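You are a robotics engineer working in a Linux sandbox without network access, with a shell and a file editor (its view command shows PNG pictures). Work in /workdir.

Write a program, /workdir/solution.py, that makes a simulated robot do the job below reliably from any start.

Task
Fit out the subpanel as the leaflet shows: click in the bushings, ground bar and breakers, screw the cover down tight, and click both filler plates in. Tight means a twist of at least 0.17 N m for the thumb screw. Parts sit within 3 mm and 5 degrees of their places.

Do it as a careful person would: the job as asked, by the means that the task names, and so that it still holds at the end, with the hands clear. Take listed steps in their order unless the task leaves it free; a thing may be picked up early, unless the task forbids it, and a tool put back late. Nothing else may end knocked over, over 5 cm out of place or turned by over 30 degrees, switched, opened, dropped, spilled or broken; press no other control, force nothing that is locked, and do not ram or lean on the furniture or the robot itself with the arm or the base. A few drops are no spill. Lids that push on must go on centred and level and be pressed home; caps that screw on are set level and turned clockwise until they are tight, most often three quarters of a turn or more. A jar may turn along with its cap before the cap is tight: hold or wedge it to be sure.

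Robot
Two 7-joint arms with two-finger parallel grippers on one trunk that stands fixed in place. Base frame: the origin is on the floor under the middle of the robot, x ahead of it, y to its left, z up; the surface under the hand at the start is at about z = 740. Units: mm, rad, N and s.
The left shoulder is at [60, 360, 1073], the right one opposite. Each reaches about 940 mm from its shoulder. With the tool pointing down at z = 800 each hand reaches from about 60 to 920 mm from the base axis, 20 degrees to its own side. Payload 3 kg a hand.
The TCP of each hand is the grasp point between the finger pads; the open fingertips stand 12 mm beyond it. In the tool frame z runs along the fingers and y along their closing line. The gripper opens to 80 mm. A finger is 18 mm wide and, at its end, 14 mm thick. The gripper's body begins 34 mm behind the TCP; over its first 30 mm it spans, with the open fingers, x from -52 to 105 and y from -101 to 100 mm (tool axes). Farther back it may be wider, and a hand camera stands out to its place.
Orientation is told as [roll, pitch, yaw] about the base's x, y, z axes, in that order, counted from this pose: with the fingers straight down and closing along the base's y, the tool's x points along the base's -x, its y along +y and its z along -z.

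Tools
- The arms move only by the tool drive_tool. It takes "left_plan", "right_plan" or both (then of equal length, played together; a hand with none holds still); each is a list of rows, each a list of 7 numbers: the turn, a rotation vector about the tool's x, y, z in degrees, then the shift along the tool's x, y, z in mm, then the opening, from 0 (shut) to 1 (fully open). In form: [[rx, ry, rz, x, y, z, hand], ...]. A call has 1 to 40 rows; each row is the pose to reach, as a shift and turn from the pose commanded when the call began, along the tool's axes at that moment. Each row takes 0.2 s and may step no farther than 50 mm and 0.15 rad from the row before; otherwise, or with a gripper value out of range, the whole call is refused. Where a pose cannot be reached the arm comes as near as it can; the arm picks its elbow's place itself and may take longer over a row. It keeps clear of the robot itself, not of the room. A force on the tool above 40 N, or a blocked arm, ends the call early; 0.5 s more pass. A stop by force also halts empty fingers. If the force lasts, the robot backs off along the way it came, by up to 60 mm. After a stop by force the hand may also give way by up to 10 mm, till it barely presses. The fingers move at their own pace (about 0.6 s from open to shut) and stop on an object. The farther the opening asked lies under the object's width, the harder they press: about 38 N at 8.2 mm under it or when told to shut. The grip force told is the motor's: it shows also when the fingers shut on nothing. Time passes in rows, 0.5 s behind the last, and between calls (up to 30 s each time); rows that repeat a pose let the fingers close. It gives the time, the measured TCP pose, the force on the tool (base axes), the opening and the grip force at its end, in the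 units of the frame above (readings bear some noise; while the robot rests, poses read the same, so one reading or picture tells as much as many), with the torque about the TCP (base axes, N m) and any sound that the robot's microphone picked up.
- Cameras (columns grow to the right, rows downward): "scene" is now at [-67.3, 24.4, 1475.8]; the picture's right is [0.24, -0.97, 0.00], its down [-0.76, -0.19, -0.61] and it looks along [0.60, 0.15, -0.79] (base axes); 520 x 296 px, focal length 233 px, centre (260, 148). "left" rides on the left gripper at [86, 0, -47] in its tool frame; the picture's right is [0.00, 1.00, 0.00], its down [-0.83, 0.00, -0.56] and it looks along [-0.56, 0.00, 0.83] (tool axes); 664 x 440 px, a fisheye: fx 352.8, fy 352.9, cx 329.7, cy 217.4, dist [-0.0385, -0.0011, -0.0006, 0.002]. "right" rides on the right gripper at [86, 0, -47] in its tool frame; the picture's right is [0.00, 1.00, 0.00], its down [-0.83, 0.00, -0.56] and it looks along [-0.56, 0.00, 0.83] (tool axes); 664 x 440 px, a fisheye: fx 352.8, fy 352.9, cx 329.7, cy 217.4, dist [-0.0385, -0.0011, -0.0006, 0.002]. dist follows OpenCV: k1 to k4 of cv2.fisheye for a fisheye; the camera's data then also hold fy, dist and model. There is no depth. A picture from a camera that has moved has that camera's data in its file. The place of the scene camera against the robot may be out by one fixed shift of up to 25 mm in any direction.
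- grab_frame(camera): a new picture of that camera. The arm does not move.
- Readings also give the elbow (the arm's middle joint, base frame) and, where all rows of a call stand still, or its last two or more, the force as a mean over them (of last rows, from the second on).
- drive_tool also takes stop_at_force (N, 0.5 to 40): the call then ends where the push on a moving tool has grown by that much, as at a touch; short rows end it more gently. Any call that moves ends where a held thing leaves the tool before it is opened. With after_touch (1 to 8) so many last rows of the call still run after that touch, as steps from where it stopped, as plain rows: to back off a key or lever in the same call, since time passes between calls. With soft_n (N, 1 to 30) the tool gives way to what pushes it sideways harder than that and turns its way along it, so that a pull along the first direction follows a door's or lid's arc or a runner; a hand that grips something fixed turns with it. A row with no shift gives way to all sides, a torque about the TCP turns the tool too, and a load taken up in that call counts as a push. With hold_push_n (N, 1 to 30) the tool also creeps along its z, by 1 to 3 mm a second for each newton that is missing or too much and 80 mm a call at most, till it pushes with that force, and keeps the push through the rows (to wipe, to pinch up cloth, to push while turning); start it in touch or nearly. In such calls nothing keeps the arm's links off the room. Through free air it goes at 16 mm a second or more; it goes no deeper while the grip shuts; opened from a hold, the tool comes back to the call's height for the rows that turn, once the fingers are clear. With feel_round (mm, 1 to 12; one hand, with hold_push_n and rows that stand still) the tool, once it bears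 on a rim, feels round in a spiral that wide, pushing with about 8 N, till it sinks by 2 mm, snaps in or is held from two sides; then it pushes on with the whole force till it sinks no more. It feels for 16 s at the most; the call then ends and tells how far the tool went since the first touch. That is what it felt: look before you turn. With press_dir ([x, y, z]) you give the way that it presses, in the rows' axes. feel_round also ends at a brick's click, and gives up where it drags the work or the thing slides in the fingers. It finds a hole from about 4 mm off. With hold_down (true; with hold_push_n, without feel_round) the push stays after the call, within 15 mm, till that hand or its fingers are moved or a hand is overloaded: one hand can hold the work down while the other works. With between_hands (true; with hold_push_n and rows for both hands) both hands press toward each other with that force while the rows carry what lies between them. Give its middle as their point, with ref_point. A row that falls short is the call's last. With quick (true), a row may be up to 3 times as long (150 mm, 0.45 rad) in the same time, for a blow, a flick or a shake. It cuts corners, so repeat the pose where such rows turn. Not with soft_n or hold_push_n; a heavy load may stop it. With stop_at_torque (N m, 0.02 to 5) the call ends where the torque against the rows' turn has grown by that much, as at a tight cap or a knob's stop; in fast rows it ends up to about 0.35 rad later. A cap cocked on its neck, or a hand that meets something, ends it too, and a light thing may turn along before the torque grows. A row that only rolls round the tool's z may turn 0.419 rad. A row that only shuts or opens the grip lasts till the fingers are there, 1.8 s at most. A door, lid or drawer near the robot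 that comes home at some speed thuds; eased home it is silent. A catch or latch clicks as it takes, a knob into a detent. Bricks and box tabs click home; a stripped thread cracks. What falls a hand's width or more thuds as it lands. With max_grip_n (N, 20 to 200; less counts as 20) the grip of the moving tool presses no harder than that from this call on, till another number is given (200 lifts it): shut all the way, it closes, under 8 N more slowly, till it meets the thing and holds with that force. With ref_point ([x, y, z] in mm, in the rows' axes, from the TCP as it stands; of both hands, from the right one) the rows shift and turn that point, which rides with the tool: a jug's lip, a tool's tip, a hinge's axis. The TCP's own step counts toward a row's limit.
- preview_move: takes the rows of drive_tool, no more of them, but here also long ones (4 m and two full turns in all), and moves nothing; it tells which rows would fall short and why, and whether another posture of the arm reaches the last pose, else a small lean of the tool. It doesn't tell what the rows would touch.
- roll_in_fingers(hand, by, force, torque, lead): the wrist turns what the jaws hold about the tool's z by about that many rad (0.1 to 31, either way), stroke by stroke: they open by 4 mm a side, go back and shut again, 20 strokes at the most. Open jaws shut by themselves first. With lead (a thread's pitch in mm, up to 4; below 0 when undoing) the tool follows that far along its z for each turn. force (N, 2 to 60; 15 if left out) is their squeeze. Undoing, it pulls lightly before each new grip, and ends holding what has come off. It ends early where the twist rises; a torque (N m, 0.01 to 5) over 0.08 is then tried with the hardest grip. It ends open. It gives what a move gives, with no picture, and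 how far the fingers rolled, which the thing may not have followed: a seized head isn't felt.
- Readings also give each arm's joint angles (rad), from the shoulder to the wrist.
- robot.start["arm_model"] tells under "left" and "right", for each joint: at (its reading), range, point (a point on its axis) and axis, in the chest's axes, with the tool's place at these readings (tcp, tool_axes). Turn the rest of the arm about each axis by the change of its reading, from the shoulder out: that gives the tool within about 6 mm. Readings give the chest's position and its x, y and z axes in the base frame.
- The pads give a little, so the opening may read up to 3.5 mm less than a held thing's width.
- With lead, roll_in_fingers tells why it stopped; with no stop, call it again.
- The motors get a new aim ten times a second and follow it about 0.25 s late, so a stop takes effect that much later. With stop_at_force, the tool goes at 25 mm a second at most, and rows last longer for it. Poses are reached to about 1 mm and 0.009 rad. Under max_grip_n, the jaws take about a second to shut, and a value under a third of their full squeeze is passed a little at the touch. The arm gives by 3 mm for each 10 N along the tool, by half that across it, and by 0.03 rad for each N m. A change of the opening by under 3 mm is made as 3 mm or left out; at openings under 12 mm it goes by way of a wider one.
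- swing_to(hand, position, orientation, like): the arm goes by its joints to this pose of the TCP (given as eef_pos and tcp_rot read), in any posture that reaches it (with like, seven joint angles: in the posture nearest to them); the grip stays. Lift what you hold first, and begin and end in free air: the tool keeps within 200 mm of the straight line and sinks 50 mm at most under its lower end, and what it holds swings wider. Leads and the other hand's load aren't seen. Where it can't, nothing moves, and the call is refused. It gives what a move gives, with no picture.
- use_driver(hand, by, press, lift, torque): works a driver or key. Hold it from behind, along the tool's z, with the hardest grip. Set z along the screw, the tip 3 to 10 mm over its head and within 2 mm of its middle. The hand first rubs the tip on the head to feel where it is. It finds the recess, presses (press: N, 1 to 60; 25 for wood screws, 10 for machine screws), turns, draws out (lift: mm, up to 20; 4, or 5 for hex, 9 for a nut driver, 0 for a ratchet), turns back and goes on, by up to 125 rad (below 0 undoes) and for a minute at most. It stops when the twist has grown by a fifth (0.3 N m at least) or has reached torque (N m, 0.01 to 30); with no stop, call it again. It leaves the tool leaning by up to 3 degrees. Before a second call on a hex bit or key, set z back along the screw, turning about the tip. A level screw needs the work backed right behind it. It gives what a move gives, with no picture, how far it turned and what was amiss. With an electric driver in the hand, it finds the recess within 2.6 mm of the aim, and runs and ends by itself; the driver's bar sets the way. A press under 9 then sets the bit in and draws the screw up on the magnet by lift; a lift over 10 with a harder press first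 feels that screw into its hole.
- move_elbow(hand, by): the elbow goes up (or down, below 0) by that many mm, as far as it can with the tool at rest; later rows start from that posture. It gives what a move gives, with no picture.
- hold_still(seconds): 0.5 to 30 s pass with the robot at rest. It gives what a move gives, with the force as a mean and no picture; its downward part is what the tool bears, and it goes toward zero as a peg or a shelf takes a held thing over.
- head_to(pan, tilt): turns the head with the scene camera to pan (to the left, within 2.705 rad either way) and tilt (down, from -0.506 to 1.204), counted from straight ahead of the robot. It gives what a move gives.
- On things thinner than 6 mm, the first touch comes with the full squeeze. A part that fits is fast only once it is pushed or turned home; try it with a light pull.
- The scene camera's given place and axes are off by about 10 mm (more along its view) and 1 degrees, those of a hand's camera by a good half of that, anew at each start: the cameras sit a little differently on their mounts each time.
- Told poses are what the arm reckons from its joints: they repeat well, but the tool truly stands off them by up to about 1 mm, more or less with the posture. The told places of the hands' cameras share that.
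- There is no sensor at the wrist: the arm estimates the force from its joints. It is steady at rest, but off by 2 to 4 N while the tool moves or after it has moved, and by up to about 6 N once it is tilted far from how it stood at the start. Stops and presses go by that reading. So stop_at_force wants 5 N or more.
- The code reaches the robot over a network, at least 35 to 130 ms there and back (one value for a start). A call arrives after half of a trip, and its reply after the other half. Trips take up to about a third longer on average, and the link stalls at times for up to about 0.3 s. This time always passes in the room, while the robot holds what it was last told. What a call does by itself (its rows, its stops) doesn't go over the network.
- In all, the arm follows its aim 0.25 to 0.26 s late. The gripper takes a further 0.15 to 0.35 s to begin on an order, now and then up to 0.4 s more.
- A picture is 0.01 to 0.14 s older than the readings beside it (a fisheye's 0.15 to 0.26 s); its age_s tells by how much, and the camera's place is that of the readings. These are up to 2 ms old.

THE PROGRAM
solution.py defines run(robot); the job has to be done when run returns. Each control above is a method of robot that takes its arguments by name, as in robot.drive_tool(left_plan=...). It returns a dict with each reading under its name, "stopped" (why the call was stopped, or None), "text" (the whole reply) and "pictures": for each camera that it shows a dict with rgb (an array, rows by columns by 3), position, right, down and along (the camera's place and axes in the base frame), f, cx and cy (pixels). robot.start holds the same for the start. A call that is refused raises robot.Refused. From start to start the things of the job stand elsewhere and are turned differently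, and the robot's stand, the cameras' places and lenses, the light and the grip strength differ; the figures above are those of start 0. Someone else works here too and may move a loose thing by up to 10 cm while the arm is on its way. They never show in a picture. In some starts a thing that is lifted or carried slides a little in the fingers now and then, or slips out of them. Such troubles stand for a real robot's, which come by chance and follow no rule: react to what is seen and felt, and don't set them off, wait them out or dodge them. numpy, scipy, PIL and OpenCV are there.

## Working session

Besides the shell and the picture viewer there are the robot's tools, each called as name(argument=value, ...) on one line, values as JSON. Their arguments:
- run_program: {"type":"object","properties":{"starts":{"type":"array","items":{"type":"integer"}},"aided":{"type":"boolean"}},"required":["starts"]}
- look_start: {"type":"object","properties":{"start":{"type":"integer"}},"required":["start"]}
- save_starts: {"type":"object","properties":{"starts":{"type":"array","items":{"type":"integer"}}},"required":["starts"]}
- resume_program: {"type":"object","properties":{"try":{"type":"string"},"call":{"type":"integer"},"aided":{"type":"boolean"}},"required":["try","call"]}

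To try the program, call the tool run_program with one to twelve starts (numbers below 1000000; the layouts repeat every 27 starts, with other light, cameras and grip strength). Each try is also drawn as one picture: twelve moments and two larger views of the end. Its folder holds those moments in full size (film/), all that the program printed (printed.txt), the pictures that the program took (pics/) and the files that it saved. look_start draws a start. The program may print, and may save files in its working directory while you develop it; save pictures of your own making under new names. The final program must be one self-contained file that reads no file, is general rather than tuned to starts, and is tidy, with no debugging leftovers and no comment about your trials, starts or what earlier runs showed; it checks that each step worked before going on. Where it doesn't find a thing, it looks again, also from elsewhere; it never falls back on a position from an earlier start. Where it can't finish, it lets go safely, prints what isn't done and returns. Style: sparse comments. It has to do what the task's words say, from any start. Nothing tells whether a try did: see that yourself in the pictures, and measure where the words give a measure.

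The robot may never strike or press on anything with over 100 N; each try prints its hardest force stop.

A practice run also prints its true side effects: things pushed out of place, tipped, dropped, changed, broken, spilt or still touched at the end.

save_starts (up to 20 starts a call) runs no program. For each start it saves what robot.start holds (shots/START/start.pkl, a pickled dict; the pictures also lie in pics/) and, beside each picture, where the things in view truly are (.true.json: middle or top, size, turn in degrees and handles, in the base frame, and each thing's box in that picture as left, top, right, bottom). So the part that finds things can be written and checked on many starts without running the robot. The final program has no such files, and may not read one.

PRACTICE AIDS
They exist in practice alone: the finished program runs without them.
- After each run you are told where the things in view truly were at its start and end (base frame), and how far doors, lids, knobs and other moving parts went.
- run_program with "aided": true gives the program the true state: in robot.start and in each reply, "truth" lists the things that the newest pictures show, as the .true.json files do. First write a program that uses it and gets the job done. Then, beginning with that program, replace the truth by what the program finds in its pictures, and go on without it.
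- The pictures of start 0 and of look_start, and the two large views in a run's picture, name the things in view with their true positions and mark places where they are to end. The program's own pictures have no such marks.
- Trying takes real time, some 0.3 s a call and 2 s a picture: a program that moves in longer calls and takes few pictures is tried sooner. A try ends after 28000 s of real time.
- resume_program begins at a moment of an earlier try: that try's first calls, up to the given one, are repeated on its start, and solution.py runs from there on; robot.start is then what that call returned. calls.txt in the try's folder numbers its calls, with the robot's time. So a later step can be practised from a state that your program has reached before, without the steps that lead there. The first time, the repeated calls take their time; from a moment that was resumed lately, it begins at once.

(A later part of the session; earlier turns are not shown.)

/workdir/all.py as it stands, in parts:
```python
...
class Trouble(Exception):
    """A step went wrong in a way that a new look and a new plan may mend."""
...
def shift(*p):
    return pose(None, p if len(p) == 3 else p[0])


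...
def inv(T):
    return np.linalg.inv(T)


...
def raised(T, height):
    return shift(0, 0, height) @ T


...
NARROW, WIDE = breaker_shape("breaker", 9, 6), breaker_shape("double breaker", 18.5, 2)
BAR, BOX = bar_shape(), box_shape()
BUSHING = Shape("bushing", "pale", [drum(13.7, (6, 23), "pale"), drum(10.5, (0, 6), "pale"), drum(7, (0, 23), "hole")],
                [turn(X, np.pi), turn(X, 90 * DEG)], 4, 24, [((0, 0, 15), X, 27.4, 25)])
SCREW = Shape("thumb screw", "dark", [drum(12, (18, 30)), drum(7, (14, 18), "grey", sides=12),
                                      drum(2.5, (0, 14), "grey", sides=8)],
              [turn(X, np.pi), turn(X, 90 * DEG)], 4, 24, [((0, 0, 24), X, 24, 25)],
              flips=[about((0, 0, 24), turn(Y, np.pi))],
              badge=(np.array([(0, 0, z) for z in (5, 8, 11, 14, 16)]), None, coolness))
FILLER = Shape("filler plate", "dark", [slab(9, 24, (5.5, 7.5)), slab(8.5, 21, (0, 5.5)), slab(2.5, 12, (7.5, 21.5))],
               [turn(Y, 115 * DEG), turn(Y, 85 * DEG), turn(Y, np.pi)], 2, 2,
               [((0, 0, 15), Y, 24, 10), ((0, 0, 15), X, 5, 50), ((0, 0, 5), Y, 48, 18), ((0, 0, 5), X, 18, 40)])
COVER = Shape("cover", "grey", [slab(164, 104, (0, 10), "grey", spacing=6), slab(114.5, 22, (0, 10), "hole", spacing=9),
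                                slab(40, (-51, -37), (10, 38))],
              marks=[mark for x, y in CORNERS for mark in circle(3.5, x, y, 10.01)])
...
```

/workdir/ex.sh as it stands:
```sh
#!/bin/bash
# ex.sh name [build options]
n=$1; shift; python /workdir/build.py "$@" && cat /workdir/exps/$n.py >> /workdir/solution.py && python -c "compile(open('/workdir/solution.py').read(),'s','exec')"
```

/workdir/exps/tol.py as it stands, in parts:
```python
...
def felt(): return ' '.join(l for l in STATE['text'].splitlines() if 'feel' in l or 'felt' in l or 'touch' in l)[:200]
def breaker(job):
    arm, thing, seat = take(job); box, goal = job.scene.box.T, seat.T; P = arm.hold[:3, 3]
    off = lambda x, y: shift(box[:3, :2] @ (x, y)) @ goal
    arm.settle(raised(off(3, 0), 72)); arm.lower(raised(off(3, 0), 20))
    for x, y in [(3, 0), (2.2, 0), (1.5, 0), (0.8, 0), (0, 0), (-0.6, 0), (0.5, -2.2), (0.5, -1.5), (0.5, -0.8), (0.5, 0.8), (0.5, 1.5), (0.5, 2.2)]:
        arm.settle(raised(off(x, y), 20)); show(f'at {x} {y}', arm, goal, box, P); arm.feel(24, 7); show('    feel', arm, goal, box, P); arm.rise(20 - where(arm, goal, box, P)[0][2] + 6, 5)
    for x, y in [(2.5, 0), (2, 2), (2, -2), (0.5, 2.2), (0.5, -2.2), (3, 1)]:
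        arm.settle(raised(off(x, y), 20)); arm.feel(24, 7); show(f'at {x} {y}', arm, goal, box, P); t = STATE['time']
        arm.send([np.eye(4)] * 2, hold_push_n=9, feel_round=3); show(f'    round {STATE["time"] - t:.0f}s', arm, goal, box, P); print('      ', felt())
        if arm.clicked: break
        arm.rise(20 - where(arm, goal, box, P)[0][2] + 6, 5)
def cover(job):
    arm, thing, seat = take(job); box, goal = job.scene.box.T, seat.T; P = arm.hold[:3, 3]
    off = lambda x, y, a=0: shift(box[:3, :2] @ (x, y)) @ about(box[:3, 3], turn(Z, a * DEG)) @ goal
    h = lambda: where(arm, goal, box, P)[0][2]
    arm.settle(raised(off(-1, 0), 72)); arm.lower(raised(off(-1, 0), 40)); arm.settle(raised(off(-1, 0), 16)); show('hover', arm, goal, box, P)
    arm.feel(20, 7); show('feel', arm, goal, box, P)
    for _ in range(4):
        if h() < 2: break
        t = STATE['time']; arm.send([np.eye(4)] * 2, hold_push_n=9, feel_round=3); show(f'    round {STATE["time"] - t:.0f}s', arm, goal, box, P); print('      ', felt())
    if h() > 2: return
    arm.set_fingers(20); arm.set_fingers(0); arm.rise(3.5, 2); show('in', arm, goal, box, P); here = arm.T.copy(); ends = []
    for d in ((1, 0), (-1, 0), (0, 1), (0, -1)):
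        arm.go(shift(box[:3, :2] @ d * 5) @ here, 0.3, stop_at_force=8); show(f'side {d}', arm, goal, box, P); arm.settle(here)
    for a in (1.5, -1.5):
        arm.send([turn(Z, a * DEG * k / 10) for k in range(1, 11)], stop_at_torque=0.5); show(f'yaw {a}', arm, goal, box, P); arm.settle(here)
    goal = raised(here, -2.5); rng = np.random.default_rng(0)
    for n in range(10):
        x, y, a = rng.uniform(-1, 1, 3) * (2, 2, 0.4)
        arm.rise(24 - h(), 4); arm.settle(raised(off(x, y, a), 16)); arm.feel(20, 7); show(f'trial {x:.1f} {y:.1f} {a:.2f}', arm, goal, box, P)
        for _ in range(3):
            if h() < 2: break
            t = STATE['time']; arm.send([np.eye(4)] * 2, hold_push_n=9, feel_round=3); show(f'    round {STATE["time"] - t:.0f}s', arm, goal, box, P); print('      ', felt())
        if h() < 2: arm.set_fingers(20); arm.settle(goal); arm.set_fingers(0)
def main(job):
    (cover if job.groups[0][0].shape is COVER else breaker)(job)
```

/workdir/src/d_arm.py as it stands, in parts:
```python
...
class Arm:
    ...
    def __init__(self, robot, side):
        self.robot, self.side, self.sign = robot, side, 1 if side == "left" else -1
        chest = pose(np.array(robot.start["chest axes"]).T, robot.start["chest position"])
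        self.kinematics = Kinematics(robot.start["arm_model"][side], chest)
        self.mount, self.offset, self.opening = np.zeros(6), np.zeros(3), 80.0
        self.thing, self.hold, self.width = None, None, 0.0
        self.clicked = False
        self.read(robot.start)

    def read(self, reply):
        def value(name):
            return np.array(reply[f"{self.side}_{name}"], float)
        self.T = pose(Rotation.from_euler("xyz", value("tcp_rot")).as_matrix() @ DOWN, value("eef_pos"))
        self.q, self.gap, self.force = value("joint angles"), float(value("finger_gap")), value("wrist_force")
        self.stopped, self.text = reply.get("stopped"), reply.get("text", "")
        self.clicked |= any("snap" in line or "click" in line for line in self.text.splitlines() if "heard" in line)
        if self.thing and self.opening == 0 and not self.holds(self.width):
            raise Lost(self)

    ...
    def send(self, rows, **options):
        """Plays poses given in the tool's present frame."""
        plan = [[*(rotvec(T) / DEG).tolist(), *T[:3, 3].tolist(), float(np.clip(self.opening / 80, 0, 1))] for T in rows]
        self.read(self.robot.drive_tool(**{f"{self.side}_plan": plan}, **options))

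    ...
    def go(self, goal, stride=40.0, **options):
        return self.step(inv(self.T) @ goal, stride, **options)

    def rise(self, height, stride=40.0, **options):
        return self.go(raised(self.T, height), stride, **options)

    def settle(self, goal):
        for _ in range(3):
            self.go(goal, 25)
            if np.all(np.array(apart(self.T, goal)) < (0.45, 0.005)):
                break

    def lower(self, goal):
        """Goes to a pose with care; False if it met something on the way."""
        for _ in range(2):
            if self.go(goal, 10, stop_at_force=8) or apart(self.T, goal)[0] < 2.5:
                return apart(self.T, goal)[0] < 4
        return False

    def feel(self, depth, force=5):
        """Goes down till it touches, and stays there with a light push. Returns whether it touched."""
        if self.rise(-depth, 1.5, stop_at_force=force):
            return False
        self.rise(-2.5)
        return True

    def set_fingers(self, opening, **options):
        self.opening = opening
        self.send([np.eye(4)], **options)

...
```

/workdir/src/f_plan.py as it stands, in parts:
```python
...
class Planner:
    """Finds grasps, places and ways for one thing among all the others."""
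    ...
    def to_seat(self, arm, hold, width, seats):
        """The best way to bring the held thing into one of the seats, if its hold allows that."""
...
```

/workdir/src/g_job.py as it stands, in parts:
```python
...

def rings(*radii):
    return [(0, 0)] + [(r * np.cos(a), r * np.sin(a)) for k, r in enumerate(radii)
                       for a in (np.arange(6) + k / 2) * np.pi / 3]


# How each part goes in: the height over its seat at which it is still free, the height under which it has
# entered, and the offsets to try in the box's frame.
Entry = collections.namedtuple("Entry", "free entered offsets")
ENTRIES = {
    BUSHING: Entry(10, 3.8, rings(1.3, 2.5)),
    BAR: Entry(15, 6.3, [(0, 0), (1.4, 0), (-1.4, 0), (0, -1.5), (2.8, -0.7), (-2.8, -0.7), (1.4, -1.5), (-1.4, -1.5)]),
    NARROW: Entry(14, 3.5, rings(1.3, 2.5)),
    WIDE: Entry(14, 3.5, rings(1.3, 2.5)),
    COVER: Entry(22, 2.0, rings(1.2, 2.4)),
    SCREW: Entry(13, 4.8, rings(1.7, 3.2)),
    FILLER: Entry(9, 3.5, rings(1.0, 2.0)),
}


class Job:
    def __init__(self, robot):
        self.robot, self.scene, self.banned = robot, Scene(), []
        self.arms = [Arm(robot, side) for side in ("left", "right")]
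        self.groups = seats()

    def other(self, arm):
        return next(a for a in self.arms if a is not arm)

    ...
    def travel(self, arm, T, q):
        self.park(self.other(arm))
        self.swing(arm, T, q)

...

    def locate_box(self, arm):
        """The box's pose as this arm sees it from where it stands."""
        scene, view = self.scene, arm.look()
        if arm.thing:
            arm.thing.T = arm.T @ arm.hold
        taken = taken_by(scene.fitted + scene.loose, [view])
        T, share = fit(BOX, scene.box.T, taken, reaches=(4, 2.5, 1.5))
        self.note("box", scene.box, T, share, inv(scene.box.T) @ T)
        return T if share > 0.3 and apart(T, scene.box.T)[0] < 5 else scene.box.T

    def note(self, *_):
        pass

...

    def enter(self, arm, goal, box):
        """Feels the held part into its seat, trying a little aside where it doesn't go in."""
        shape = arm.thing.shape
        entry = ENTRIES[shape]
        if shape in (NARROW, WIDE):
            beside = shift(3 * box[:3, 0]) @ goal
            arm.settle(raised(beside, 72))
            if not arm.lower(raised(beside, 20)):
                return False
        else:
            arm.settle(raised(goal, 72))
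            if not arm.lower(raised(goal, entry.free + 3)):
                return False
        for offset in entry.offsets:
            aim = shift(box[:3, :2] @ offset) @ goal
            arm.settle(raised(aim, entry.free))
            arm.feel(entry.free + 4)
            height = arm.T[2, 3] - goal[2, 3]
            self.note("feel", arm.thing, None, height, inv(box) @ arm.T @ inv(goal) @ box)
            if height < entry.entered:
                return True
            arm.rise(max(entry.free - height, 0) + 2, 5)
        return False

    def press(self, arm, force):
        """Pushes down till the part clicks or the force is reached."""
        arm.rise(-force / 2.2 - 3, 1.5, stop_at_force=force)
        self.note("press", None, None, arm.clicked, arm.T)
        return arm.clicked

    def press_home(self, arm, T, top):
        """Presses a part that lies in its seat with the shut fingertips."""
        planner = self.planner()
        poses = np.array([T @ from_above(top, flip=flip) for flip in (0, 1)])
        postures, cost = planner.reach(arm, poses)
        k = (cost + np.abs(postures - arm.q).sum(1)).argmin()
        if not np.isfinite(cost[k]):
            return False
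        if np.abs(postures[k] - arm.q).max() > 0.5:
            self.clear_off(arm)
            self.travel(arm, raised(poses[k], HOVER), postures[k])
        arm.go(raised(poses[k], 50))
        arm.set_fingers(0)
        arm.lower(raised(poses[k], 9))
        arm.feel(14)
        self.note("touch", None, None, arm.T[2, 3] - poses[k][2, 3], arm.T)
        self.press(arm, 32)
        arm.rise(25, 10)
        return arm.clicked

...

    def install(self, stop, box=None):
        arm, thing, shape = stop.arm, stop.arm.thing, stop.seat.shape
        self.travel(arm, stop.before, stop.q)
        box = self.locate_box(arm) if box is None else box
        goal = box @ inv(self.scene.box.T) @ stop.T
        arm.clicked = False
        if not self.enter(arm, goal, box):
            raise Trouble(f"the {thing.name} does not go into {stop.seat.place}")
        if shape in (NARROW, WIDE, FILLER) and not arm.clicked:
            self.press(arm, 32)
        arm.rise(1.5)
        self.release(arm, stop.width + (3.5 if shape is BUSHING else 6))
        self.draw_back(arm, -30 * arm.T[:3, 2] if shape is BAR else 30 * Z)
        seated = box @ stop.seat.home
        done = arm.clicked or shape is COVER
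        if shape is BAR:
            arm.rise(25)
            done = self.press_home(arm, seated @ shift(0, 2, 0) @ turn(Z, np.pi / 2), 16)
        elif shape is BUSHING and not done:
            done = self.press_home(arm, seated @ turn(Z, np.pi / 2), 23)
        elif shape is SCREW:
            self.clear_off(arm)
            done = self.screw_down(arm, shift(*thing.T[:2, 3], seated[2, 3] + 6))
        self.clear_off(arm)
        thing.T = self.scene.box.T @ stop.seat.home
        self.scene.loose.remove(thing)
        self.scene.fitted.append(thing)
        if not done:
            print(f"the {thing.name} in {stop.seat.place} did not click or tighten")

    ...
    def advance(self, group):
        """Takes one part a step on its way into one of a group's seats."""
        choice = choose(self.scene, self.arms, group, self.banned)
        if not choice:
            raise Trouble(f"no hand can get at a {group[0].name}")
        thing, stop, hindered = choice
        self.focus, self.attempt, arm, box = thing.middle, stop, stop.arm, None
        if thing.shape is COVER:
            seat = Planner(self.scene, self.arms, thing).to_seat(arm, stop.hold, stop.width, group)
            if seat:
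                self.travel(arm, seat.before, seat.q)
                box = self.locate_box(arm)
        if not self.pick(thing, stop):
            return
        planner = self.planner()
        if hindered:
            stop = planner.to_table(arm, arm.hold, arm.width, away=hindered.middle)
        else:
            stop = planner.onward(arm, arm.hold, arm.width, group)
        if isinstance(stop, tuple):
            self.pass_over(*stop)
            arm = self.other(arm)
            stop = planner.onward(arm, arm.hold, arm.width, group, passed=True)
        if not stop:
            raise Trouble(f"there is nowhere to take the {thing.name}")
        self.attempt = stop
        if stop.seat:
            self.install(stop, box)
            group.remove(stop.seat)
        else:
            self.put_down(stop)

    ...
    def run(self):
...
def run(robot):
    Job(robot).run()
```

resume_program(try="023_start70", call=814)

```text
start 70: the program ran to its end; ended at 1329 s after 23 calls; force stops 2, the hardest at 67 N; side effects: lc cover is still touched; picture: runs/026_start70/film.png
truly, at the start (base frame, mm): panel cover middle [597.0, 442.0, 759.0], turned 73.0 degrees; cable bushing middle [700.0, -367.0, 751.0], turned -21.0 degrees; cable bushing middle [770.0, -246.0, 751.0], turned -53.0 degrees; cable bushing middle [799.0, -96.0, 751.0], turned 42.0 degrees; cable bushing middle [748.0, -308.0, 751.0], turned -20.0 degrees; ground bar middle [722.0, 163.0, 745.0], turned -112.0 degrees; fifty amp breaker middle [421.0, -457.0, 759.0], turned 83.0 degrees; thirty amp breaker middle [535.0, -195.0, 773.0], turned -93.0 degrees; twenty amp breaker middle [641.0, -220.0, 749.0], turned -161.0 degrees; ground fault breaker middle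 [433.0, -117.0, 749.0], turned 140.0 degrees; fifteen amp breaker middle [737.0, -474.0, 749.0], turned -115.0 degrees; twenty amp breaker middle [893.0, -269.0, 749.0], turned -168.0 degrees; ground fault breaker middle [367.0, -332.0, 749.0], turned 179.0 degrees; fifteen amp breaker middle [309.0, -122.0, 749.0], turned -146.0 degrees; thumb screw middle [560.0, -421.0, 755.0], turned -139.0 degrees; thumb screw middle [620.0, -348.0, 755.0], turned 10.0 degrees
truly, at the end (base frame, mm): panel cover middle [592.0, 27.0, 847.0], turned -91.0 degrees; cable bushing middle [661.0, 0.0, 756.0], turned -5.0 degrees; fifty amp breaker middle [590.0, 124.0, 800.0], turned -90.0 degrees; thirty amp breaker middle [590.0, 87.0, 800.0], turned -90.0 degrees; twenty amp breaker middle [590.0, 58.0, 799.0], turned -90.0 degrees; ground fault breaker middle [590.0, -56.0, 782.0], turned 0.0 degrees; fifteen amp breaker middle [577.0, -50.0, 823.0], turned -85.0 degrees; twenty amp breaker middle [590.0, 2.0, 799.0], turned -90.0 degrees; ground fault breaker middle [367.0, -332.0, 749.0], turned 179.0 degrees; fifteen amp breaker middle [590.0, 21.0, 800.0], turned -90.0 degrees; thumb screw middle [560.0, -421.0, 755.0], turned -139.0 degrees; thumb screw middle [620.0, -348.0, 755.0], turned 10.0 degrees; thumb screw middle [553.0, -355.0, 755.0], turned -123.0 degrees; thumb screw middle [756.0, -165.0, 755.0], turned 52.0 degrees; leaflet middle [949.0, 107.0, 873.0], turned -92.0 degrees
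  pick cover left [639. 429. 773.] tilt 0 w 14 
   [818|1] pick 0.93 [-0.4 -0.2  0. ] [ 0.   0.  -0.1]
      [829] drive_tool stopped in row 1 (left hand): the force on the tool passed its limit at 67 N (the readings are from after the stop); the commanded pose is now the measured one
      [831] drive_tool stopped in row 1 (left hand): the force on the tool passed its limit at 56 N (the readings are from after the stop); the commanded pose is now the measured one
[831] hover [ 0.3  2.6 25.6] [ 0.5 -0.4 -0.2] F [-2.6  0.8 -1.8] 14.0 stopped in row 1 (left hand): the force on the tool passed its limit a
[833] feel [ 0.7  2.2 25.4] [ 0.3 -0.7 -0.2] F [-4.7  2.6  0.3] 14.0 
      [834] drive_tool heard: pop
[834]     round 17s [-1.3  2.8 24.2] [ 0.4 -0.7  2.6] F [-1.6  1.6  2.2] 14.0 
       the left tool went since the first touch: [0.5, -0.1, -1.4]
[835]     round 17s [ 1.   3.2 22.6] [ 0.4 -0.7  0.7] F [-1.2  0.7  1.6] 14.0 
       the left tool went since the first touch: [0.6, -0.8, -1.2]
      [836] drive_tool stopped in row 2 (left hand): it sank and bears again, or is held from two sides; the commanded pose is now the measured one
[836]     round 5s [ 3.5 -0.6 22.2] [ 0.9 -1.3 -0.1] F [-3.   1.4 -2.4] 14.0 stopped in row 2 (left hand): it sank and bears again, or is held from
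       the left tool went since the first touch: [-4.0, -1.3, -0.8]
      [837] drive_tool heard: pop
[837]     round 17s [ 3.8  1.  21.1] [ 0.7 -1.3 -1.5] F [-2.6 -0.2  4.3] 14.0 
       the left tool went since the first touch: [1.6, 0.8, -1.0]
END call 837 t 1328.6 wall 100
```

```bash
cd /workdir; python - <<'E'
p='src/d_arm.py'; s=open(p).read()
s=s.replace("""        self.clicked = False
        self.read(robot.start)""","""        self.clicked = self.popped = False
        self.read(robot.start)""")
s=s.replace("""        self.clicked |= any("snap" in line or "click" in line for line in self.text.splitlines() if "heard" in line)
""","""        sounds = " ".join(line for line in self.text.splitlines() if "heard" in line)
        self.clicked |= "snap" in sounds or "click" in sounds
        self.popped |= "pop" in sounds
""")
s=s.replace("""    def set_fingers(""","""    def feel_round(self, radius):
        self.send([np.eye(4)] * 2, hold_push_n=10, feel_round=radius, press_dir=(-self.T[2, :3]).tolist())

    def set_fingers(""")
s=s.replace("def feel(self, depth, force=5)","def feel(self, depth, force=7)")
open(p,'w').write(s)
p='src/g_job.py'; s=open(p).read()
a=s.index("def rings("); b=s.index("class Job:")
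s=s[:a]+'''# How each part goes in: the height over its seat at which it is still free, the height under which it has
# entered, the places to try in the box's frame, and how far to feel round from each.
Entry = collections.namedtuple("Entry", "free entered offsets spiral")
ENTRIES = {
    BUSHING: Entry(12, 3.8, [(0, 0), (0, -2)], 4),
    BAR: Entry(15, 6.5, [(0, 0), (1.4, 0), (-1.4, 0), (0, -1.5), (2.8, -0.7), (-2.8, -0.7), (1.4, -1.5), (-1.4, -1.5)], 0),
    NARROW: Entry(18, 3.0, [(1.2, 0), (2.5, 0)], 3),
    WIDE: Entry(18, 3.0, [(0.8, 0), (2.5, 0)], 3),
    COVER: Entry(18, 2.0, [(-0.5, 0), (-1, 1), (-1, -1)], 3),
    SCREW: Entry(15, 4.0, [(0, 0), (1, 1)], 4),
    FILLER: Entry(12, 3.0, [(0, 0), (1, 0)], 3),
}


'''+s[b:]
a=s.index("    def locate_box"); b=s.index("    def note(")
s=s[:a]+s[b:]
a=s.index("    def enter("); b=s.index("    def press(")
s=s[:a]+'''    def enter(self, arm, goal):
        """Feels the held part into its seat. Those that are gripped deep enough are clicked in at once."""
        shape, axes = arm.thing.shape, self.scene.box.T[:3, :2]
        entry = ENTRIES[shape]
        beside = shift(axes @ (3 if shape in (NARROW, WIDE) else 0, 0)) @ goal
        arm.settle(raised(beside, 80))
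        if not arm.lower(raised(beside, entry.free + 4)):
            return False
        for offset in entry.offsets:
            arm.settle(raised(shift(axes @ offset) @ goal, entry.free))
            arm.feel(entry.free + 4)
            self.note("feel", arm.thing, None, arm.T[2, 3] - goal[2, 3], shift((arm.T - goal)[:3, 3] @ self.scene.box.T[:3, :3]))
            for _ in range(2 * bool(entry.spiral)):
                if arm.T[2, 3] - goal[2, 3] > entry.entered:
                    arm.feel_round(entry.spiral)
                    self.note("round", arm.thing, None, arm.T[2, 3] - goal[2, 3], shift((arm.T - goal)[:3, 3] @ self.scene.box.T[:3, :3]))
            height = arm.T[2, 3] - goal[2, 3]
            if shape in (NARROW, WIDE, FILLER):
                if height < entry.entered + 6 and self.press(arm) and arm.T[2, 3] - goal[2, 3] < entry.entered + 5:
                    return True
            elif height < entry.entered:
                return True
            arm.go(raised(arm.T, max(goal[2, 3] + entry.free - arm.T[2, 3], 0) + 5), 5)
        return False

'''+s[b:]
s=s.replace("""    def press(self, arm, force):
        \"\"\"Pushes down till the part clicks or the force is reached.\"\"\"
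        arm.rise(-force / 2.2 - 3, 1.5, stop_at_force=force)""","""    def press(self, arm, force=30):
        \"\"\"Pushes down hard; returns whether something has clicked.\"\"\"
        arm.rise(-force / 2.2 - 3, 1.5, stop_at_force=force)""")
s=s.replace("self.press(arm, 32)\n        arm.rise(25, 10)","self.press(arm)\n        arm.rise(25, 10)")
s=s.replace("""    def install(self, stop, box=None):
        arm, thing, shape = stop.arm, stop.arm.thing, stop.seat.shape
        self.travel(arm, stop.before, stop.q)
        box = self.locate_box(arm) if box is None else box
        goal = box @ inv(self.scene.box.T) @ stop.T
        arm.clicked = False
        if not self.enter(arm, goal, box):
            raise Trouble(f"the {thing.name} does not go into {stop.seat.place}")
        if shape in (NARROW, WIDE, FILLER) and not arm.clicked:
            self.press(arm, 32)
""","""    def install(self, stop):
        arm, thing, shape, box = stop.arm, stop.arm.thing, stop.seat.shape, self.scene.box.T
        self.travel(arm, stop.before, stop.q)
        arm.clicked = False
        if not self.enter(arm, stop.T):
            raise Trouble(f"the {thing.name} does not go into {stop.seat.place}")
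""")
s=s.replace("""        self.focus, self.attempt, arm, box = thing.middle, stop, stop.arm, None
        if thing.shape is COVER:
            seat = Planner(self.scene, self.arms, thing).to_seat(arm, stop.hold, stop.width, group)
            if seat:
                self.travel(arm, seat.before, seat.q)
                box = self.locate_box(arm)
""","""        self.focus, self.attempt, arm = thing.middle, stop, stop.arm
""").replace("self.install(stop, box)","self.install(stop)")
open(p,'w').write(s)
s=open('exps/tol.py').read()
s=s.replace("""def main(job):
    (cover if job.groups[0][0].shape is COVER else breaker)(job)""","""def main(job):
    try: job.run()
    except Done: pass
    except Exception: traceback.print_exc(file=__import__('sys').stdout); return
    cover(job)""").replace("arm.settle(raised(off(-1, 0), 72)); arm.lower(raised(off(-1, 0), 40)); arm.settle(raised(off(-1, 0), 16))","arm.settle(raised(off(-1, 0), 90)); arm.lower(raised(off(-1, 0), 22)); arm.settle(raised(off(-1, 0), 16))")
s=s.replace("print('      ', felt())","pass")
open('exps/cover.py','w').write(s)
E
./ex.sh cover until=cover "skip=bushing,ground bar"
```

```text
2025 lines
```

run_program(starts=[64,67,70,61])

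```text
start 64: the program ran to its end; ended at 1298 s after 769 calls; force stops 1, the hardest at 40 N; side effects: lc cover is still touched; picture: runs/027_start64/film.png
truly, at the start (base frame, mm): panel cover middle [582.0, 415.0, 759.0], turned 104.0 degrees; cable bushing middle [854.0, -310.0, 751.0], turned 148.0 degrees; cable bushing middle [861.0, -369.0, 751.0], turned -151.0 degrees; cable bushing middle [685.0, -368.0, 751.0], turned 2.0 degrees; ground bar middle [779.0, 279.0, 745.0], turned 88.0 degrees; fifty amp breaker middle [521.0, -202.0, 759.0], turned -155.0 degrees; thirty amp breaker middle [335.0, -229.0, 759.0], turned 68.0 degrees; twenty amp breaker middle [714.0, -490.0, 749.0], turned -126.0 degrees; ground fault breaker middle [444.0, -513.0, 749.0], turned -168.0 degrees; fifteen amp breaker middle [358.0, -376.0, 749.0], turned 102.0 degrees; twenty amp breaker middle [733.0, 19.0, 749.0], turned 32.0 degrees; ground fault breaker middle [334.0, -105.0, 749.0], turned -13.0 degrees; fifteen amp breaker middle [646.0, -255.0, 749.0], turned -154.0 degrees; thumb screw middle [689.0, -170.0, 755.0], turned -108.0 degrees; thumb screw middle [743.0, -209.0, 755.0], turned 76.0 degrees; thumb screw middle [499.0, -403.0, 755.0], turned 85.0 degrees
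truly, at the end (base frame, mm): panel cover middle [589.0, 29.0, 820.0], turned -90.0 degrees; cable bushing middle [854.0, -310.0, 751.0], turned 148.0 degrees; cable bushing middle [685.0, -368.0, 751.0], turned 2.0 degrees; ground bar middle [779.0, 279.0, 745.0], turned 88.0 degrees; fifty amp breaker middle [590.0, 124.0, 799.0], turned -90.0 degrees; thirty amp breaker middle [590.0, 86.0, 799.0], turned -90.0 degrees; twenty amp breaker middle [590.0, 59.0, 799.0], turned -90.0 degrees; ground fault breaker middle [590.0, -17.0, 799.0], turned -90.0 degrees; fifteen amp breaker middle [590.0, 21.0, 799.0], turned -90.0 degrees; twenty amp breaker middle [590.0, 2.0, 799.0], turned -90.0 degrees; ground fault breaker middle [590.0, 40.0, 799.0], turned -90.0 degrees; fifteen amp breaker middle [590.0, -36.0, 799.0], turned -90.0 degrees; thumb screw middle [689.0, -170.0, 755.0], turned -108.0 degrees; thumb screw middle [743.0, -209.0, 755.0], turned 76.0 degrees; thumb screw middle [499.0, -403.0, 755.0], turned 85.0 degrees; thumb screw middle [736.0, -178.0, 755.0], turned 101.0 degrees
sank and bears again, or is held from
[679] trial 0.4 0.9 0.03 [-0.1  1.   0.1] [0.2 0.1 0.3] F [-0.5 -0.1  1.8] 13.8 
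[690] trial 1.7 1.3 -0.40 [1.5 1.  6.8] [ 0.1  0.4 -0.4] F [ 0.6 -1.4  3.3] 14.0 
      [691] drive_tool heard: snap
      [691] drive_tool stopped in row 2 (left hand): it sank and bears again, or is held from two sides; the commanded pose is now the measured one
[691]     round 1s [0.8 0.7 7. ] [ 0.   0.2 -0.3] F [ 2.1 -0.1 -0.6] 14.0 stopped in row 2 (left hand): it sank and bears again, or is held from
      [692] drive_tool stopped in row 2 (left hand): it sank and bears again, or is held from two sides; the commanded pose is now the measured one
[692]     round 5s [ 1.   0.3 -0.2] [ 0.1 -3.  -0.2] F [ 0.2 -2.  -1.9] 14.0 stopped in row 2 (left hand): it sank and bears again, or is held from
[701] trial 1.4 -1.9 0.18 [ 1.7 -0.   7.2] [ 0.6  0.6 -0.1] F [-0.3  3.2  1.7] 14.0 
      [702] drive_tool heard: pop
      [702] drive_tool stopped in row 2 (left hand): it sank and bears again, or is held from two sides; the commanded pose is now the measured one
[702]     round 6s [5.4 0.7 6.4] [ 0.1 -1.3  0.4] F [ 0.2 -0.9 -1.9] 14.0 stopped in row 2 (left hand): it sank and bears again, or is held from
      [703] drive_tool heard: snap
      [703] drive_tool stopped in row 2 (left hand): it sank and bears again, or is held from two sides; the commanded pose is now the measured one
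[703]     round 5s [4.2 0.6 6.5] [ 0.2 -1.3  0.4] F [ 1.5 -0.9 -0.4] 14.0 stopped in row 2 (left hand): it sank and bears again, or is held from
      [704] drive_tool heard: pop
      [704] drive_tool stopped in row 2 (left hand): it sank and bears again, or is held from two sides; the commanded pose is now the measured one
[704]     round 5s [ 1.4  0.5 -0.7] [ 0.2 -2.9  0.4] F [ 0.8  0.2 -0.3] 14.0 stopped in row 2 (left hand): it sank and bears again, or is held from
[715] trial -1.3 1.5 0.03 [-1.5  1.7  0.2] [0.2 0.2 0.1] F [0.5 0.2 2. ] 13.8 
[725] trial -0.8 -0.3 -0.38 [-0.2 -0.2  2.3] [ 0.1 -0.2 -0.1] F [2.9 0.4 2.1] 14.0 
[726]     round 17s [ 2.1 -0.4 -1.3] [-0.2 -1.7 -0.3] F [11.8 -3.6  1.6] 14.0 
      [728] drive_tool heard: pop, pop
      [729] drive_tool heard: snap, snap
[737] trial -1.5 0.7 0.12 [-0.7  0.6  0.1] [-0.   0.3  0.1] F [ 0.2 -0.4  1.8] 13.8 
[748] trial 0.5 -0.5 0.40 [ 0.7 -0.1 -0.3] [-0.  -0.1  0. ] F [-0.6  0.7  4.5] 14.0 
[759] trial 1.9 0.7 0.12 [2.1 0.9 0.3] [ 0.2 -0.5  0. ] F [-1.9 -1.5  0.6] 13.8 
END call 764 t 1297.6 wall 1247

start 67: the program ran to its end; ended at 1072 s after 643 calls; force stops 0; side effects: lc cover is still touched; picture: runs/027_start67/film.png
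truly, at the start (base frame, mm): panel cover middle [626.0, 580.0, 759.0], turned 179.0 degrees; cable bushing middle [520.0, -90.0, 751.0], turned 26.0 degrees; cable bushing middle [551.0, -16.0, 751.0], turned 76.0 degrees; cable bushing middle [483.0, -320.0, 751.0], turned -29.0 degrees; cable bushing middle [692.0, -32.0, 751.0], turned -45.0 degrees; ground bar middle [720.0, 360.0, 745.0], turned 97.0 degrees; fifty amp breaker middle [325.0, -90.0, 759.0], turned -177.0 degrees; thirty amp breaker middle [426.0, 47.0, 759.0], turned 108.0 degrees; twenty amp breaker middle [592.0, -312.0, 749.0], turned -89.0 degrees; ground fault breaker middle [743.0, 126.0, 773.0], turned -4.0 degrees; fifteen amp breaker middle [709.0, -182.0, 749.0], turned 109.0 degrees; twenty amp breaker middle [558.0, -207.0, 749.0], turned 86.0 degrees; ground fault breaker middle [778.0, -298.0, 749.0], turned -34.0 degrees; fifteen amp breaker middle [687.0, -303.0, 749.0], turned 17.0 degrees; thumb screw middle [789.0, -217.0, 755.0], turned 106.0 degrees; thumb screw middle [756.0, -67.0, 755.0], turned -89.0 degrees
truly, at the end (base frame, mm): panel cover middle [591.0, 179.0, 820.0], turned -90.0 degrees; cable bushing middle [520.0, -90.0, 751.0], turned 26.0 degrees; cable bushing middle [551.0, -16.0, 751.0], turned 76.0 degrees; cable bushing middle [483.0, -320.0, 751.0], turned -29.0 degrees; cable bushing middle [692.0, -32.0, 751.0], turned -45.0 degrees; ground bar middle [720.0, 360.0, 745.0], turned 97.0 degrees; fifty amp breaker middle [590.0, 275.0, 799.0], turned -90.0 degrees; thirty amp breaker middle [590.0, 237.0, 799.0], turned -90.0 degrees; twenty amp breaker middle [590.0, 209.0, 799.0], turned -90.0 degrees; ground fault breaker middle [590.0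, 190.0, 800.0], turned -90.0 degrees; fifteen amp breaker middle [590.0, 113.0, 799.0], turned -90.0 degrees; twenty amp breaker middle [590.0, 151.0, 799.0], turned -90.0 degrees; ground fault breaker middle [590.0, 132.0, 799.0], turned -90.0 degrees; fifteen amp breaker middle [590.0, 171.0, 800.0], turned -90.0 degrees; thumb screw middle [789.0, -217.0, 755.0], turned 106.0 degrees; thumb screw middle [756.0, -67.0, 755.0], turned -89.0 degrees
nd): it sank and bears again, or is held from
[538]     round 17s [-2.2 -0.6  1.3] [0.1 2.7 1.9] F [-0.4 -1.9  2.6] 14.2 
[547] trial -1.9 1.3 0.33 [-2.   0.4 10.6] [ 0.1 -0.4  0.1] F [-3.2 -4.4 -0.4] 13.9 
      [548] drive_tool stopped in row 2 (left hand): it sank and bears again, or is held from two sides; the commanded pose is now the measured one
[548]     round 3s [-1.6 -1.1 -0.1] [ 0.2  0.9 -0.1] F [-0.3  0.2 -3.1] 13.9 stopped in row 2 (left hand): it sank and bears again, or is held from
[559] trial 0.4 0.9 0.03 [1.  0.8 8.1] [-0.1 -0.  -0.1] F [ 0.2 -0.7 -5.1] 13.9 
[560]     round 18s [-2.   0.7 -2.1] [0.3 0.5 1.6] F [  2.9 -14.8   4. ] 14.2 
      [564] drive_tool heard: pop, pop
[571] trial 1.7 1.3 -0.40 [0.3 0.5 9.4] [-0.3  0.5 -0.1] F [-2.7 -2.8 -0.6] 13.9 
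      [572] drive_tool stopped in row 2 (left hand): it sank and bears again, or is held from two sides; the commanded pose is now the measured one
[572]     round 3s [ 1.3  0.2 -0.6] [ 0.3 -2.  -0.1] F [-1.1 -1.6 -3.5] 13.9 stopped in row 2 (left hand): it sank and bears again, or is held from
[581] trial 1.4 -1.9 0.18 [ 1.8 -0.8  7.4] [0.2 0.4 0.1] F [-1.  -1.6  2.6] 13.9 
      [582] drive_tool stopped in row 2 (left hand): it sank and bears again, or is held from two sides; the commanded pose is now the measured one
[582]     round 3s [ 0.5 -1.1  0.7] [ 0.4 -0.8  0.1] F [-1.4 -0.3 -3.4] 13.9 stopped in row 2 (left hand): it sank and bears again, or is held from
[593] trial -1.3 1.5 0.03 [-1.5  0.6  8.1] [-0.2  0.1 -0.1] F [-0.1 -4.4 -4.4] 13.9 
      [594] drive_tool stopped in row 2 (left hand): it sank and bears again, or is held from two sides; the commanded pose is now the measured one
[594]     round 6s [-1.8 -0.8 -0.5] [ 0.5 -0.  -0.3] F [-0.8  0.7 -2.4] 13.9 stopped in row 2 (left hand): it sank and bears again, or is held from
[603] trial -0.8 -0.3 -0.38 [ 0.5 -0.2  1. ] [ 0.3  0.2 -0.3] F [ 1.2 -2.5  2.5] 13.9 
[613] trial -1.5 0.7 0.12 [-1.8  0.7  8.5] [-0.1 -0.2 -0. ] F [-0.3 -3.6 -4.4] 13.9 
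      [614] drive_tool stopped in row 2 (left hand): it sank and bears again, or is held from two sides; the commanded pose is now the measured one
[614]     round 10s [-0.5 -1.1 -0. ] [0.5 0.3 0.1] F [-0.1  1.5 -1.2] 13.9 stopped in row 2 (left hand): it sank and bears again, or is held from
[623] trial 0.5 -0.5 0.40 [ 0.2 -0.1 -0.1] [0.3 0.2 0.3] F [-2.3 -2.1  2.5] 13.9 
[634] trial 1.9 0.7 0.12 [1.6 0.3 0.6] [ 0.3 -0.2  0.1] F [-3.3 -1.7  2.9] 13.9 
END call 639 t 1071.7 wall 1048

start 70: the program ran to its end; ended at 465 s after 288 calls; force stops 0; side effects: lc breaker6 is still touched; picture: runs/027_start70/film.png
truly, at the start (base frame, mm): panel cover middle [597.0, 442.0, 759.0], turned 73.0 degrees; cable bushing middle [700.0, -367.0, 751.0], turned -21.0 degrees; cable bushing middle [770.0, -246.0, 751.0], turned -53.0 degrees; cable bushing middle [799.0, -96.0, 751.0], turned 42.0 degrees; cable bushing middle [748.0, -308.0, 751.0], turned -20.0 degrees; ground bar middle [722.0, 163.0, 745.0], turned -112.0 degrees; fifty amp breaker middle [421.0, -457.0, 759.0], turned 83.0 degrees; thirty amp breaker middle [535.0, -195.0, 773.0], turned -93.0 degrees; twenty amp breaker middle [641.0, -220.0, 749.0], turned -161.0 degrees; ground fault breaker middle [433.0, -117.0, 749.0], turned 140.0 degrees; fifteen amp breaker middle [737.0, -474.0, 749.0], turned -115.0 degrees; twenty amp breaker middle [893.0, -269.0, 749.0], turned -168.0 degrees; ground fault breaker middle [367.0, -332.0, 749.0], turned 179.0 degrees; fifteen amp breaker middle [309.0, -122.0, 749.0], turned -146.0 degrees; thumb screw middle [560.0, -421.0, 755.0], turned -139.0 degrees; thumb screw middle [620.0, -348.0, 755.0], turned 10.0 degrees
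truly, at the end (base frame, mm): panel cover middle [597.0, 442.0, 759.0], turned 73.0 degrees; cable bushing middle [700.0, -367.0, 751.0], turned -21.0 degrees; cable bushing middle [770.0, -246.0, 751.0], turned -53.0 degrees; cable bushing middle [799.0, -96.0, 751.0], turned 42.0 degrees; cable bushing middle [748.0, -308.0, 751.0], turned -20.0 degrees; fifty amp breaker middle [590.0, 125.0, 799.0], turned -90.0 degrees; thirty amp breaker middle [590.0, 87.0, 799.0], turned -90.0 degrees; twenty amp breaker middle [590.0, 59.0, 799.0], turned -90.0 degrees; ground fault breaker middle [433.0, -117.0, 749.0], turned 140.0 degrees; fifteen amp breaker middle [737.0, -474.0, 749.0], turned -115.0 degrees; twenty amp breaker middle [893.0, -269.0, 749.0], turned -168.0 degrees; ground fault breaker middle [402.0, -339.0, 1002.0], turned 171.0 degrees; fifteen amp breaker middle [309.0, -122.0, 749.0], turned -146.0 degrees; thumb screw middle [560.0, -421.0, 755.0], turned -139.0 degrees; thumb screw middle [620.0, -348.0, 755.0], turned 10.0 degrees; thumb screw middle [553.0, -355.0, 755.0], turned -123.0 degrees
rd: snap
   [256|43] press True [-25.8  -0.3  80.2]
== call 261 t=438 wall=442 yellow breaker
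  pick yellow breaker right [ 346. -325.  757.] tilt 22 w 42 
   [268|44] pick 0.76 [0.  0.5 0.4] [0.1 0.  0. ]
  put_down  right [364.  46. 795.] tilt 67 w 42 
   refused swing_to it found no way there; nothing moved
   refused swing_to it found no way there; nothing moved
   refused swing_to it found no way there; nothing moved
   refused swing_to it found no way there; nothing moved
the right arm finds no clear way
  put_down  right [351.  89. 757.] tilt 22 w 42 
   refused swing_to it found no way there; nothing moved
   refused swing_to it found no way there; nothing moved
   refused swing_to it found no way there; nothing moved
   refused swing_to it found no way there; nothing moved
Traceback (most recent call last):
  File "solution.py", line 1931, in run
    self.advance(self.groups[0])
    ~~~~~~~~~~~~^^^^^^^^^^^^^^^^
  File "solution.py", line 1997, in advance
    _advance(self, group)
    ~~~~~~~~^^^^^^^^^^^^^
  File "solution.py", line 1906, in advance
    self.put_down(stop)
    ~~~~~~~~~~~~~^^^^^^
  File "solution.py", line 2004, in g
    return f(self, *a, **k)
  File "solution.py", line 1741, in put_down
    self.travel(arm, stop.before, stop.q)
    ~~~~~~~~~~~^^^^^^^^^^^^^^^^^^^^^^^^^^
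  File "solution.py", line 1643, in travel
    self.swing(arm, T, q)
    ~~~~~~~~~~^^^^^^^^^^^
  File "solution.py", line 1634, in swing
    raise Trouble(f"the {arm.side} arm finds no clear way")
<run_path>.Trouble: the right arm finds no clear way

During handling of the above exception, another exception occurred:

Traceback (most recent call last):
  File "solution.py", line 2077, in main
    try: job.run()
         ~~~~~~~^^
  File "solution.py", line 1934, in run
    self.recover(trouble)
    ~~~~~~~~~~~~^^^^^^^^^
  File "solution.py", line 1919, in recover
    self.put_down(self.planner().to_table(arm, arm.hold, arm.width))
    ~~~~~~~~~~~~~^^^^^^^^^^^^^^^^^^^^^^^^^^^^^^^^^^^^^^^^^^^^^^^^^^^
  File "solution.py", line 2004, in g
    return f(self, *a, **k)
  File "solution.py", line 1741, in put_down
    self.travel(arm, stop.before, stop.q)
    ~~~~~~~~~~~^^^^^^^^^^^^^^^^^^^^^^^^^^
  File "solution.py", line 1643, in travel
    self.swing(arm, T, q)
    ~~~~~~~~~~^^^^^^^^^^^
  File "solution.py", line 1634, in swing
    raise Trouble(f"the {arm.side} arm finds no clear way")
<run_path>.Trouble: the right arm finds no clear way
END call 276 t 465.1 wall 461

start 61: the program ran to its end; ended at 1387 s after 907 calls; force stops 1, the hardest at 40 N; side effects: none; picture: runs/027_start61/film.png
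truly, at the start (base frame, mm): panel cover middle [671.0, 412.0, 759.0], turned -166.0 degrees; cable bushing middle [360.0, -322.0, 751.0], turned 164.0 degrees; cable bushing middle [928.0, -339.0, 751.0], turned -97.0 degrees; cable bushing middle [344.0, -240.0, 751.0], turned 155.0 degrees; cable bushing middle [542.0, -377.0, 751.0], turned 32.0 degrees; ground bar middle [789.0, 162.0, 748.0], turned -59.0 degrees; fifty amp breaker middle [455.0, -147.0, 759.0], turned 13.0 degrees; thirty amp breaker middle [762.0, -314.0, 759.0], turned -24.0 degrees; twenty amp breaker middle [569.0, -222.0, 750.0], turned -132.0 degrees; ground fault breaker middle [667.0, -441.0, 749.0], turned -36.0 degrees; fifteen amp breaker middle [359.0, -473.0, 749.0], turned 159.0 degrees; twenty amp breaker middle [717.0, -540.0, 749.0], turned 172.0 degrees; ground fault breaker middle [736.0, -192.0, 749.0], turned -30.0 degrees; fifteen amp breaker middle [537.0, -551.0, 749.0], turned -28.0 degrees; thumb screw middle [799.0, -35.0, 755.0], turned -49.0 degrees; thumb screw middle [560.0, -303.0, 755.0], turned -110.0 degrees
truly, at the end (base frame, mm): panel cover middle [589.0, -19.0, 820.0], turned -90.0 degrees; cable bushing middle [360.0, -322.0, 751.0], turned 164.0 degrees; cable bushing middle [344.0, -240.0, 751.0], turned 155.0 degrees; cable bushing middle [542.0, -377.0, 751.0], turned 32.0 degrees; ground bar middle [789.0, 162.0, 748.0], turned -59.0 degrees; fifty amp breaker middle [590.0, 75.0, 799.0], turned -90.0 degrees; thirty amp breaker middle [590.0, 37.0, 799.0], turned -90.0 degrees; twenty amp breaker middle [567.0, -224.0, 750.0], turned -133.0 degrees; ground fault breaker middle [590.0, -67.0, 799.0], turned -90.0 degrees; fifteen amp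 breaker middle [358.0, -470.0, 749.0], turned 158.0 degrees; twenty amp breaker middle [565.0, -223.0, 769.0], turned 47.0 degrees; ground fault breaker middle [323.0, 30.0, 749.0], turned -99.0 degrees; fifteen amp breaker middle [537.0, -551.0, 749.0], turned -28.0 degrees; thumb screw middle [799.0, -35.0, 755.0], turned -49.0 degrees; thumb screw middle [560.0, -303.0, 755.0], turned -110.0 degrees; thumb screw middle [822.0, -153.0, 755.0], turned 33.0 degrees
hanged by as muc
[866] side (-1, 0) [-0.7 -2.3  0.1] [ 0.   0.1 -0.2] F [ 1.2  2.8 -4.2] 14.0 stopped in row 11 (left hand): the force on the tool changed by as muc
[868] side (0, 1) [-0.5 -0.3  0.8] [-0.4  0.1 -0.2] F [-0.9 -3.9 -0.4] 14.0 
[872] side (0, -1) [-0.8 -2.2  0.5] [-0.1  0.1 -0.1] F [-1.1  1.7 -2.6] 14.0 stopped in row 8 (left hand): the force on the tool changed by as much
[874] yaw 1.5 [-0.5 -2.1  0.9] [-0.4  0.2 -0.5] F [ 2.   2.5 -3.9] 14.0 
[878] yaw -1.5 [-1.1 -2.2  0.8] [-0.1  0.2  0.1] F [ 2.   5.  -3.4] 14.0 
[885] trial 0.5 -0.9 -0.37 [-0.2  0.1  1.3] [ 0.1 -0.  -0.1] F [-1.7  3.7  1.8] 14.0 
[896] trial -1.9 1.3 0.33 [-1.5  1.4  3.4] [ 0.1 -0.3  0.4] F [-4.3  0.2  2.2] 14.0 
      [897] drive_tool heard: pop
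      [897] drive_tool stopped in row 2 (left hand): it sank and bears again, or is held from two sides; the commanded pose is now the measured one
[897]     round 7s [-0.2  0.3 -0.5] [ 0.4  1.  -0.7] F [-1.4  3.7 -2.4] 14.0 stopped in row 2 (left hand): it sank and bears again, or is held from
      [898] drive_tool heard: snap
      [903] drive_tool stopped in row 6 (left hand): the held thing left the tool; the commanded pose is now the measured one
Traceback (most recent call last):
  File "solution.py", line 2019, in run
    try: main(job)
         ~~~~^^^^^
  File "solution.py", line 2080, in main
    cover(job)
    ~~~~~^^^^^
  File "solution.py", line 2071, in cover
    arm.rise(24 - h(), 4); arm.settle(raised(off(x, y, a), 16)); arm.feel(20, 7); show(f'trial {x:.1f} {y:.1f} {a:.2f}', arm, goal, box, P)
    ~~~~~~~~^^^^^^^^^^^^^
  File "solution.py", line 894, in rise
    return self.go(raised(self.T, height), stride, **options)
           ~~~~~~~^^^^^^^^^^^^^^^^^^^^^^^^^^^^^^^^^^^^^^^^^^^
  File "solution.py", line 891, in go
    return self.step(inv(self.T) @ goal, stride, **options)
           ~~~~~~~~~^^^^^^^^^^^^^^^^^^^^^^^^^^^^^^^^^^^^^^^
  File "solution.py", line 887, in step
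    self.send([twist(vector * (k + 1) / min(count, 40)) for k in range(min(count, 40))], **options)
    ~~~~~~~~~^^^^^^^^^^^^^^^^^^^^^^^^^^^^^^^^^^^^^^^^^^^^^^^^^^^^^^^^^^^^^^^^^^^^^^^^^^^^^^^^^^^^^^
  File "solution.py", line 881, in send
    self.read(self.robot.drive_tool(**{f"{self.side}_plan": plan}, **options))
    ~~~~~~~~~^^^^^^^^^^^^^^^^^^^^^^^^^^^^^^^^^^^^^^^^^^^^^^^^^^^^^^^^^^^^^^^^^
  File "solution.py", line 873, in read
    raise Lost(self)
<run_path>.Lost: the cover slipped out of the left hand
END call 903 t 1386.8 wall 1194
```

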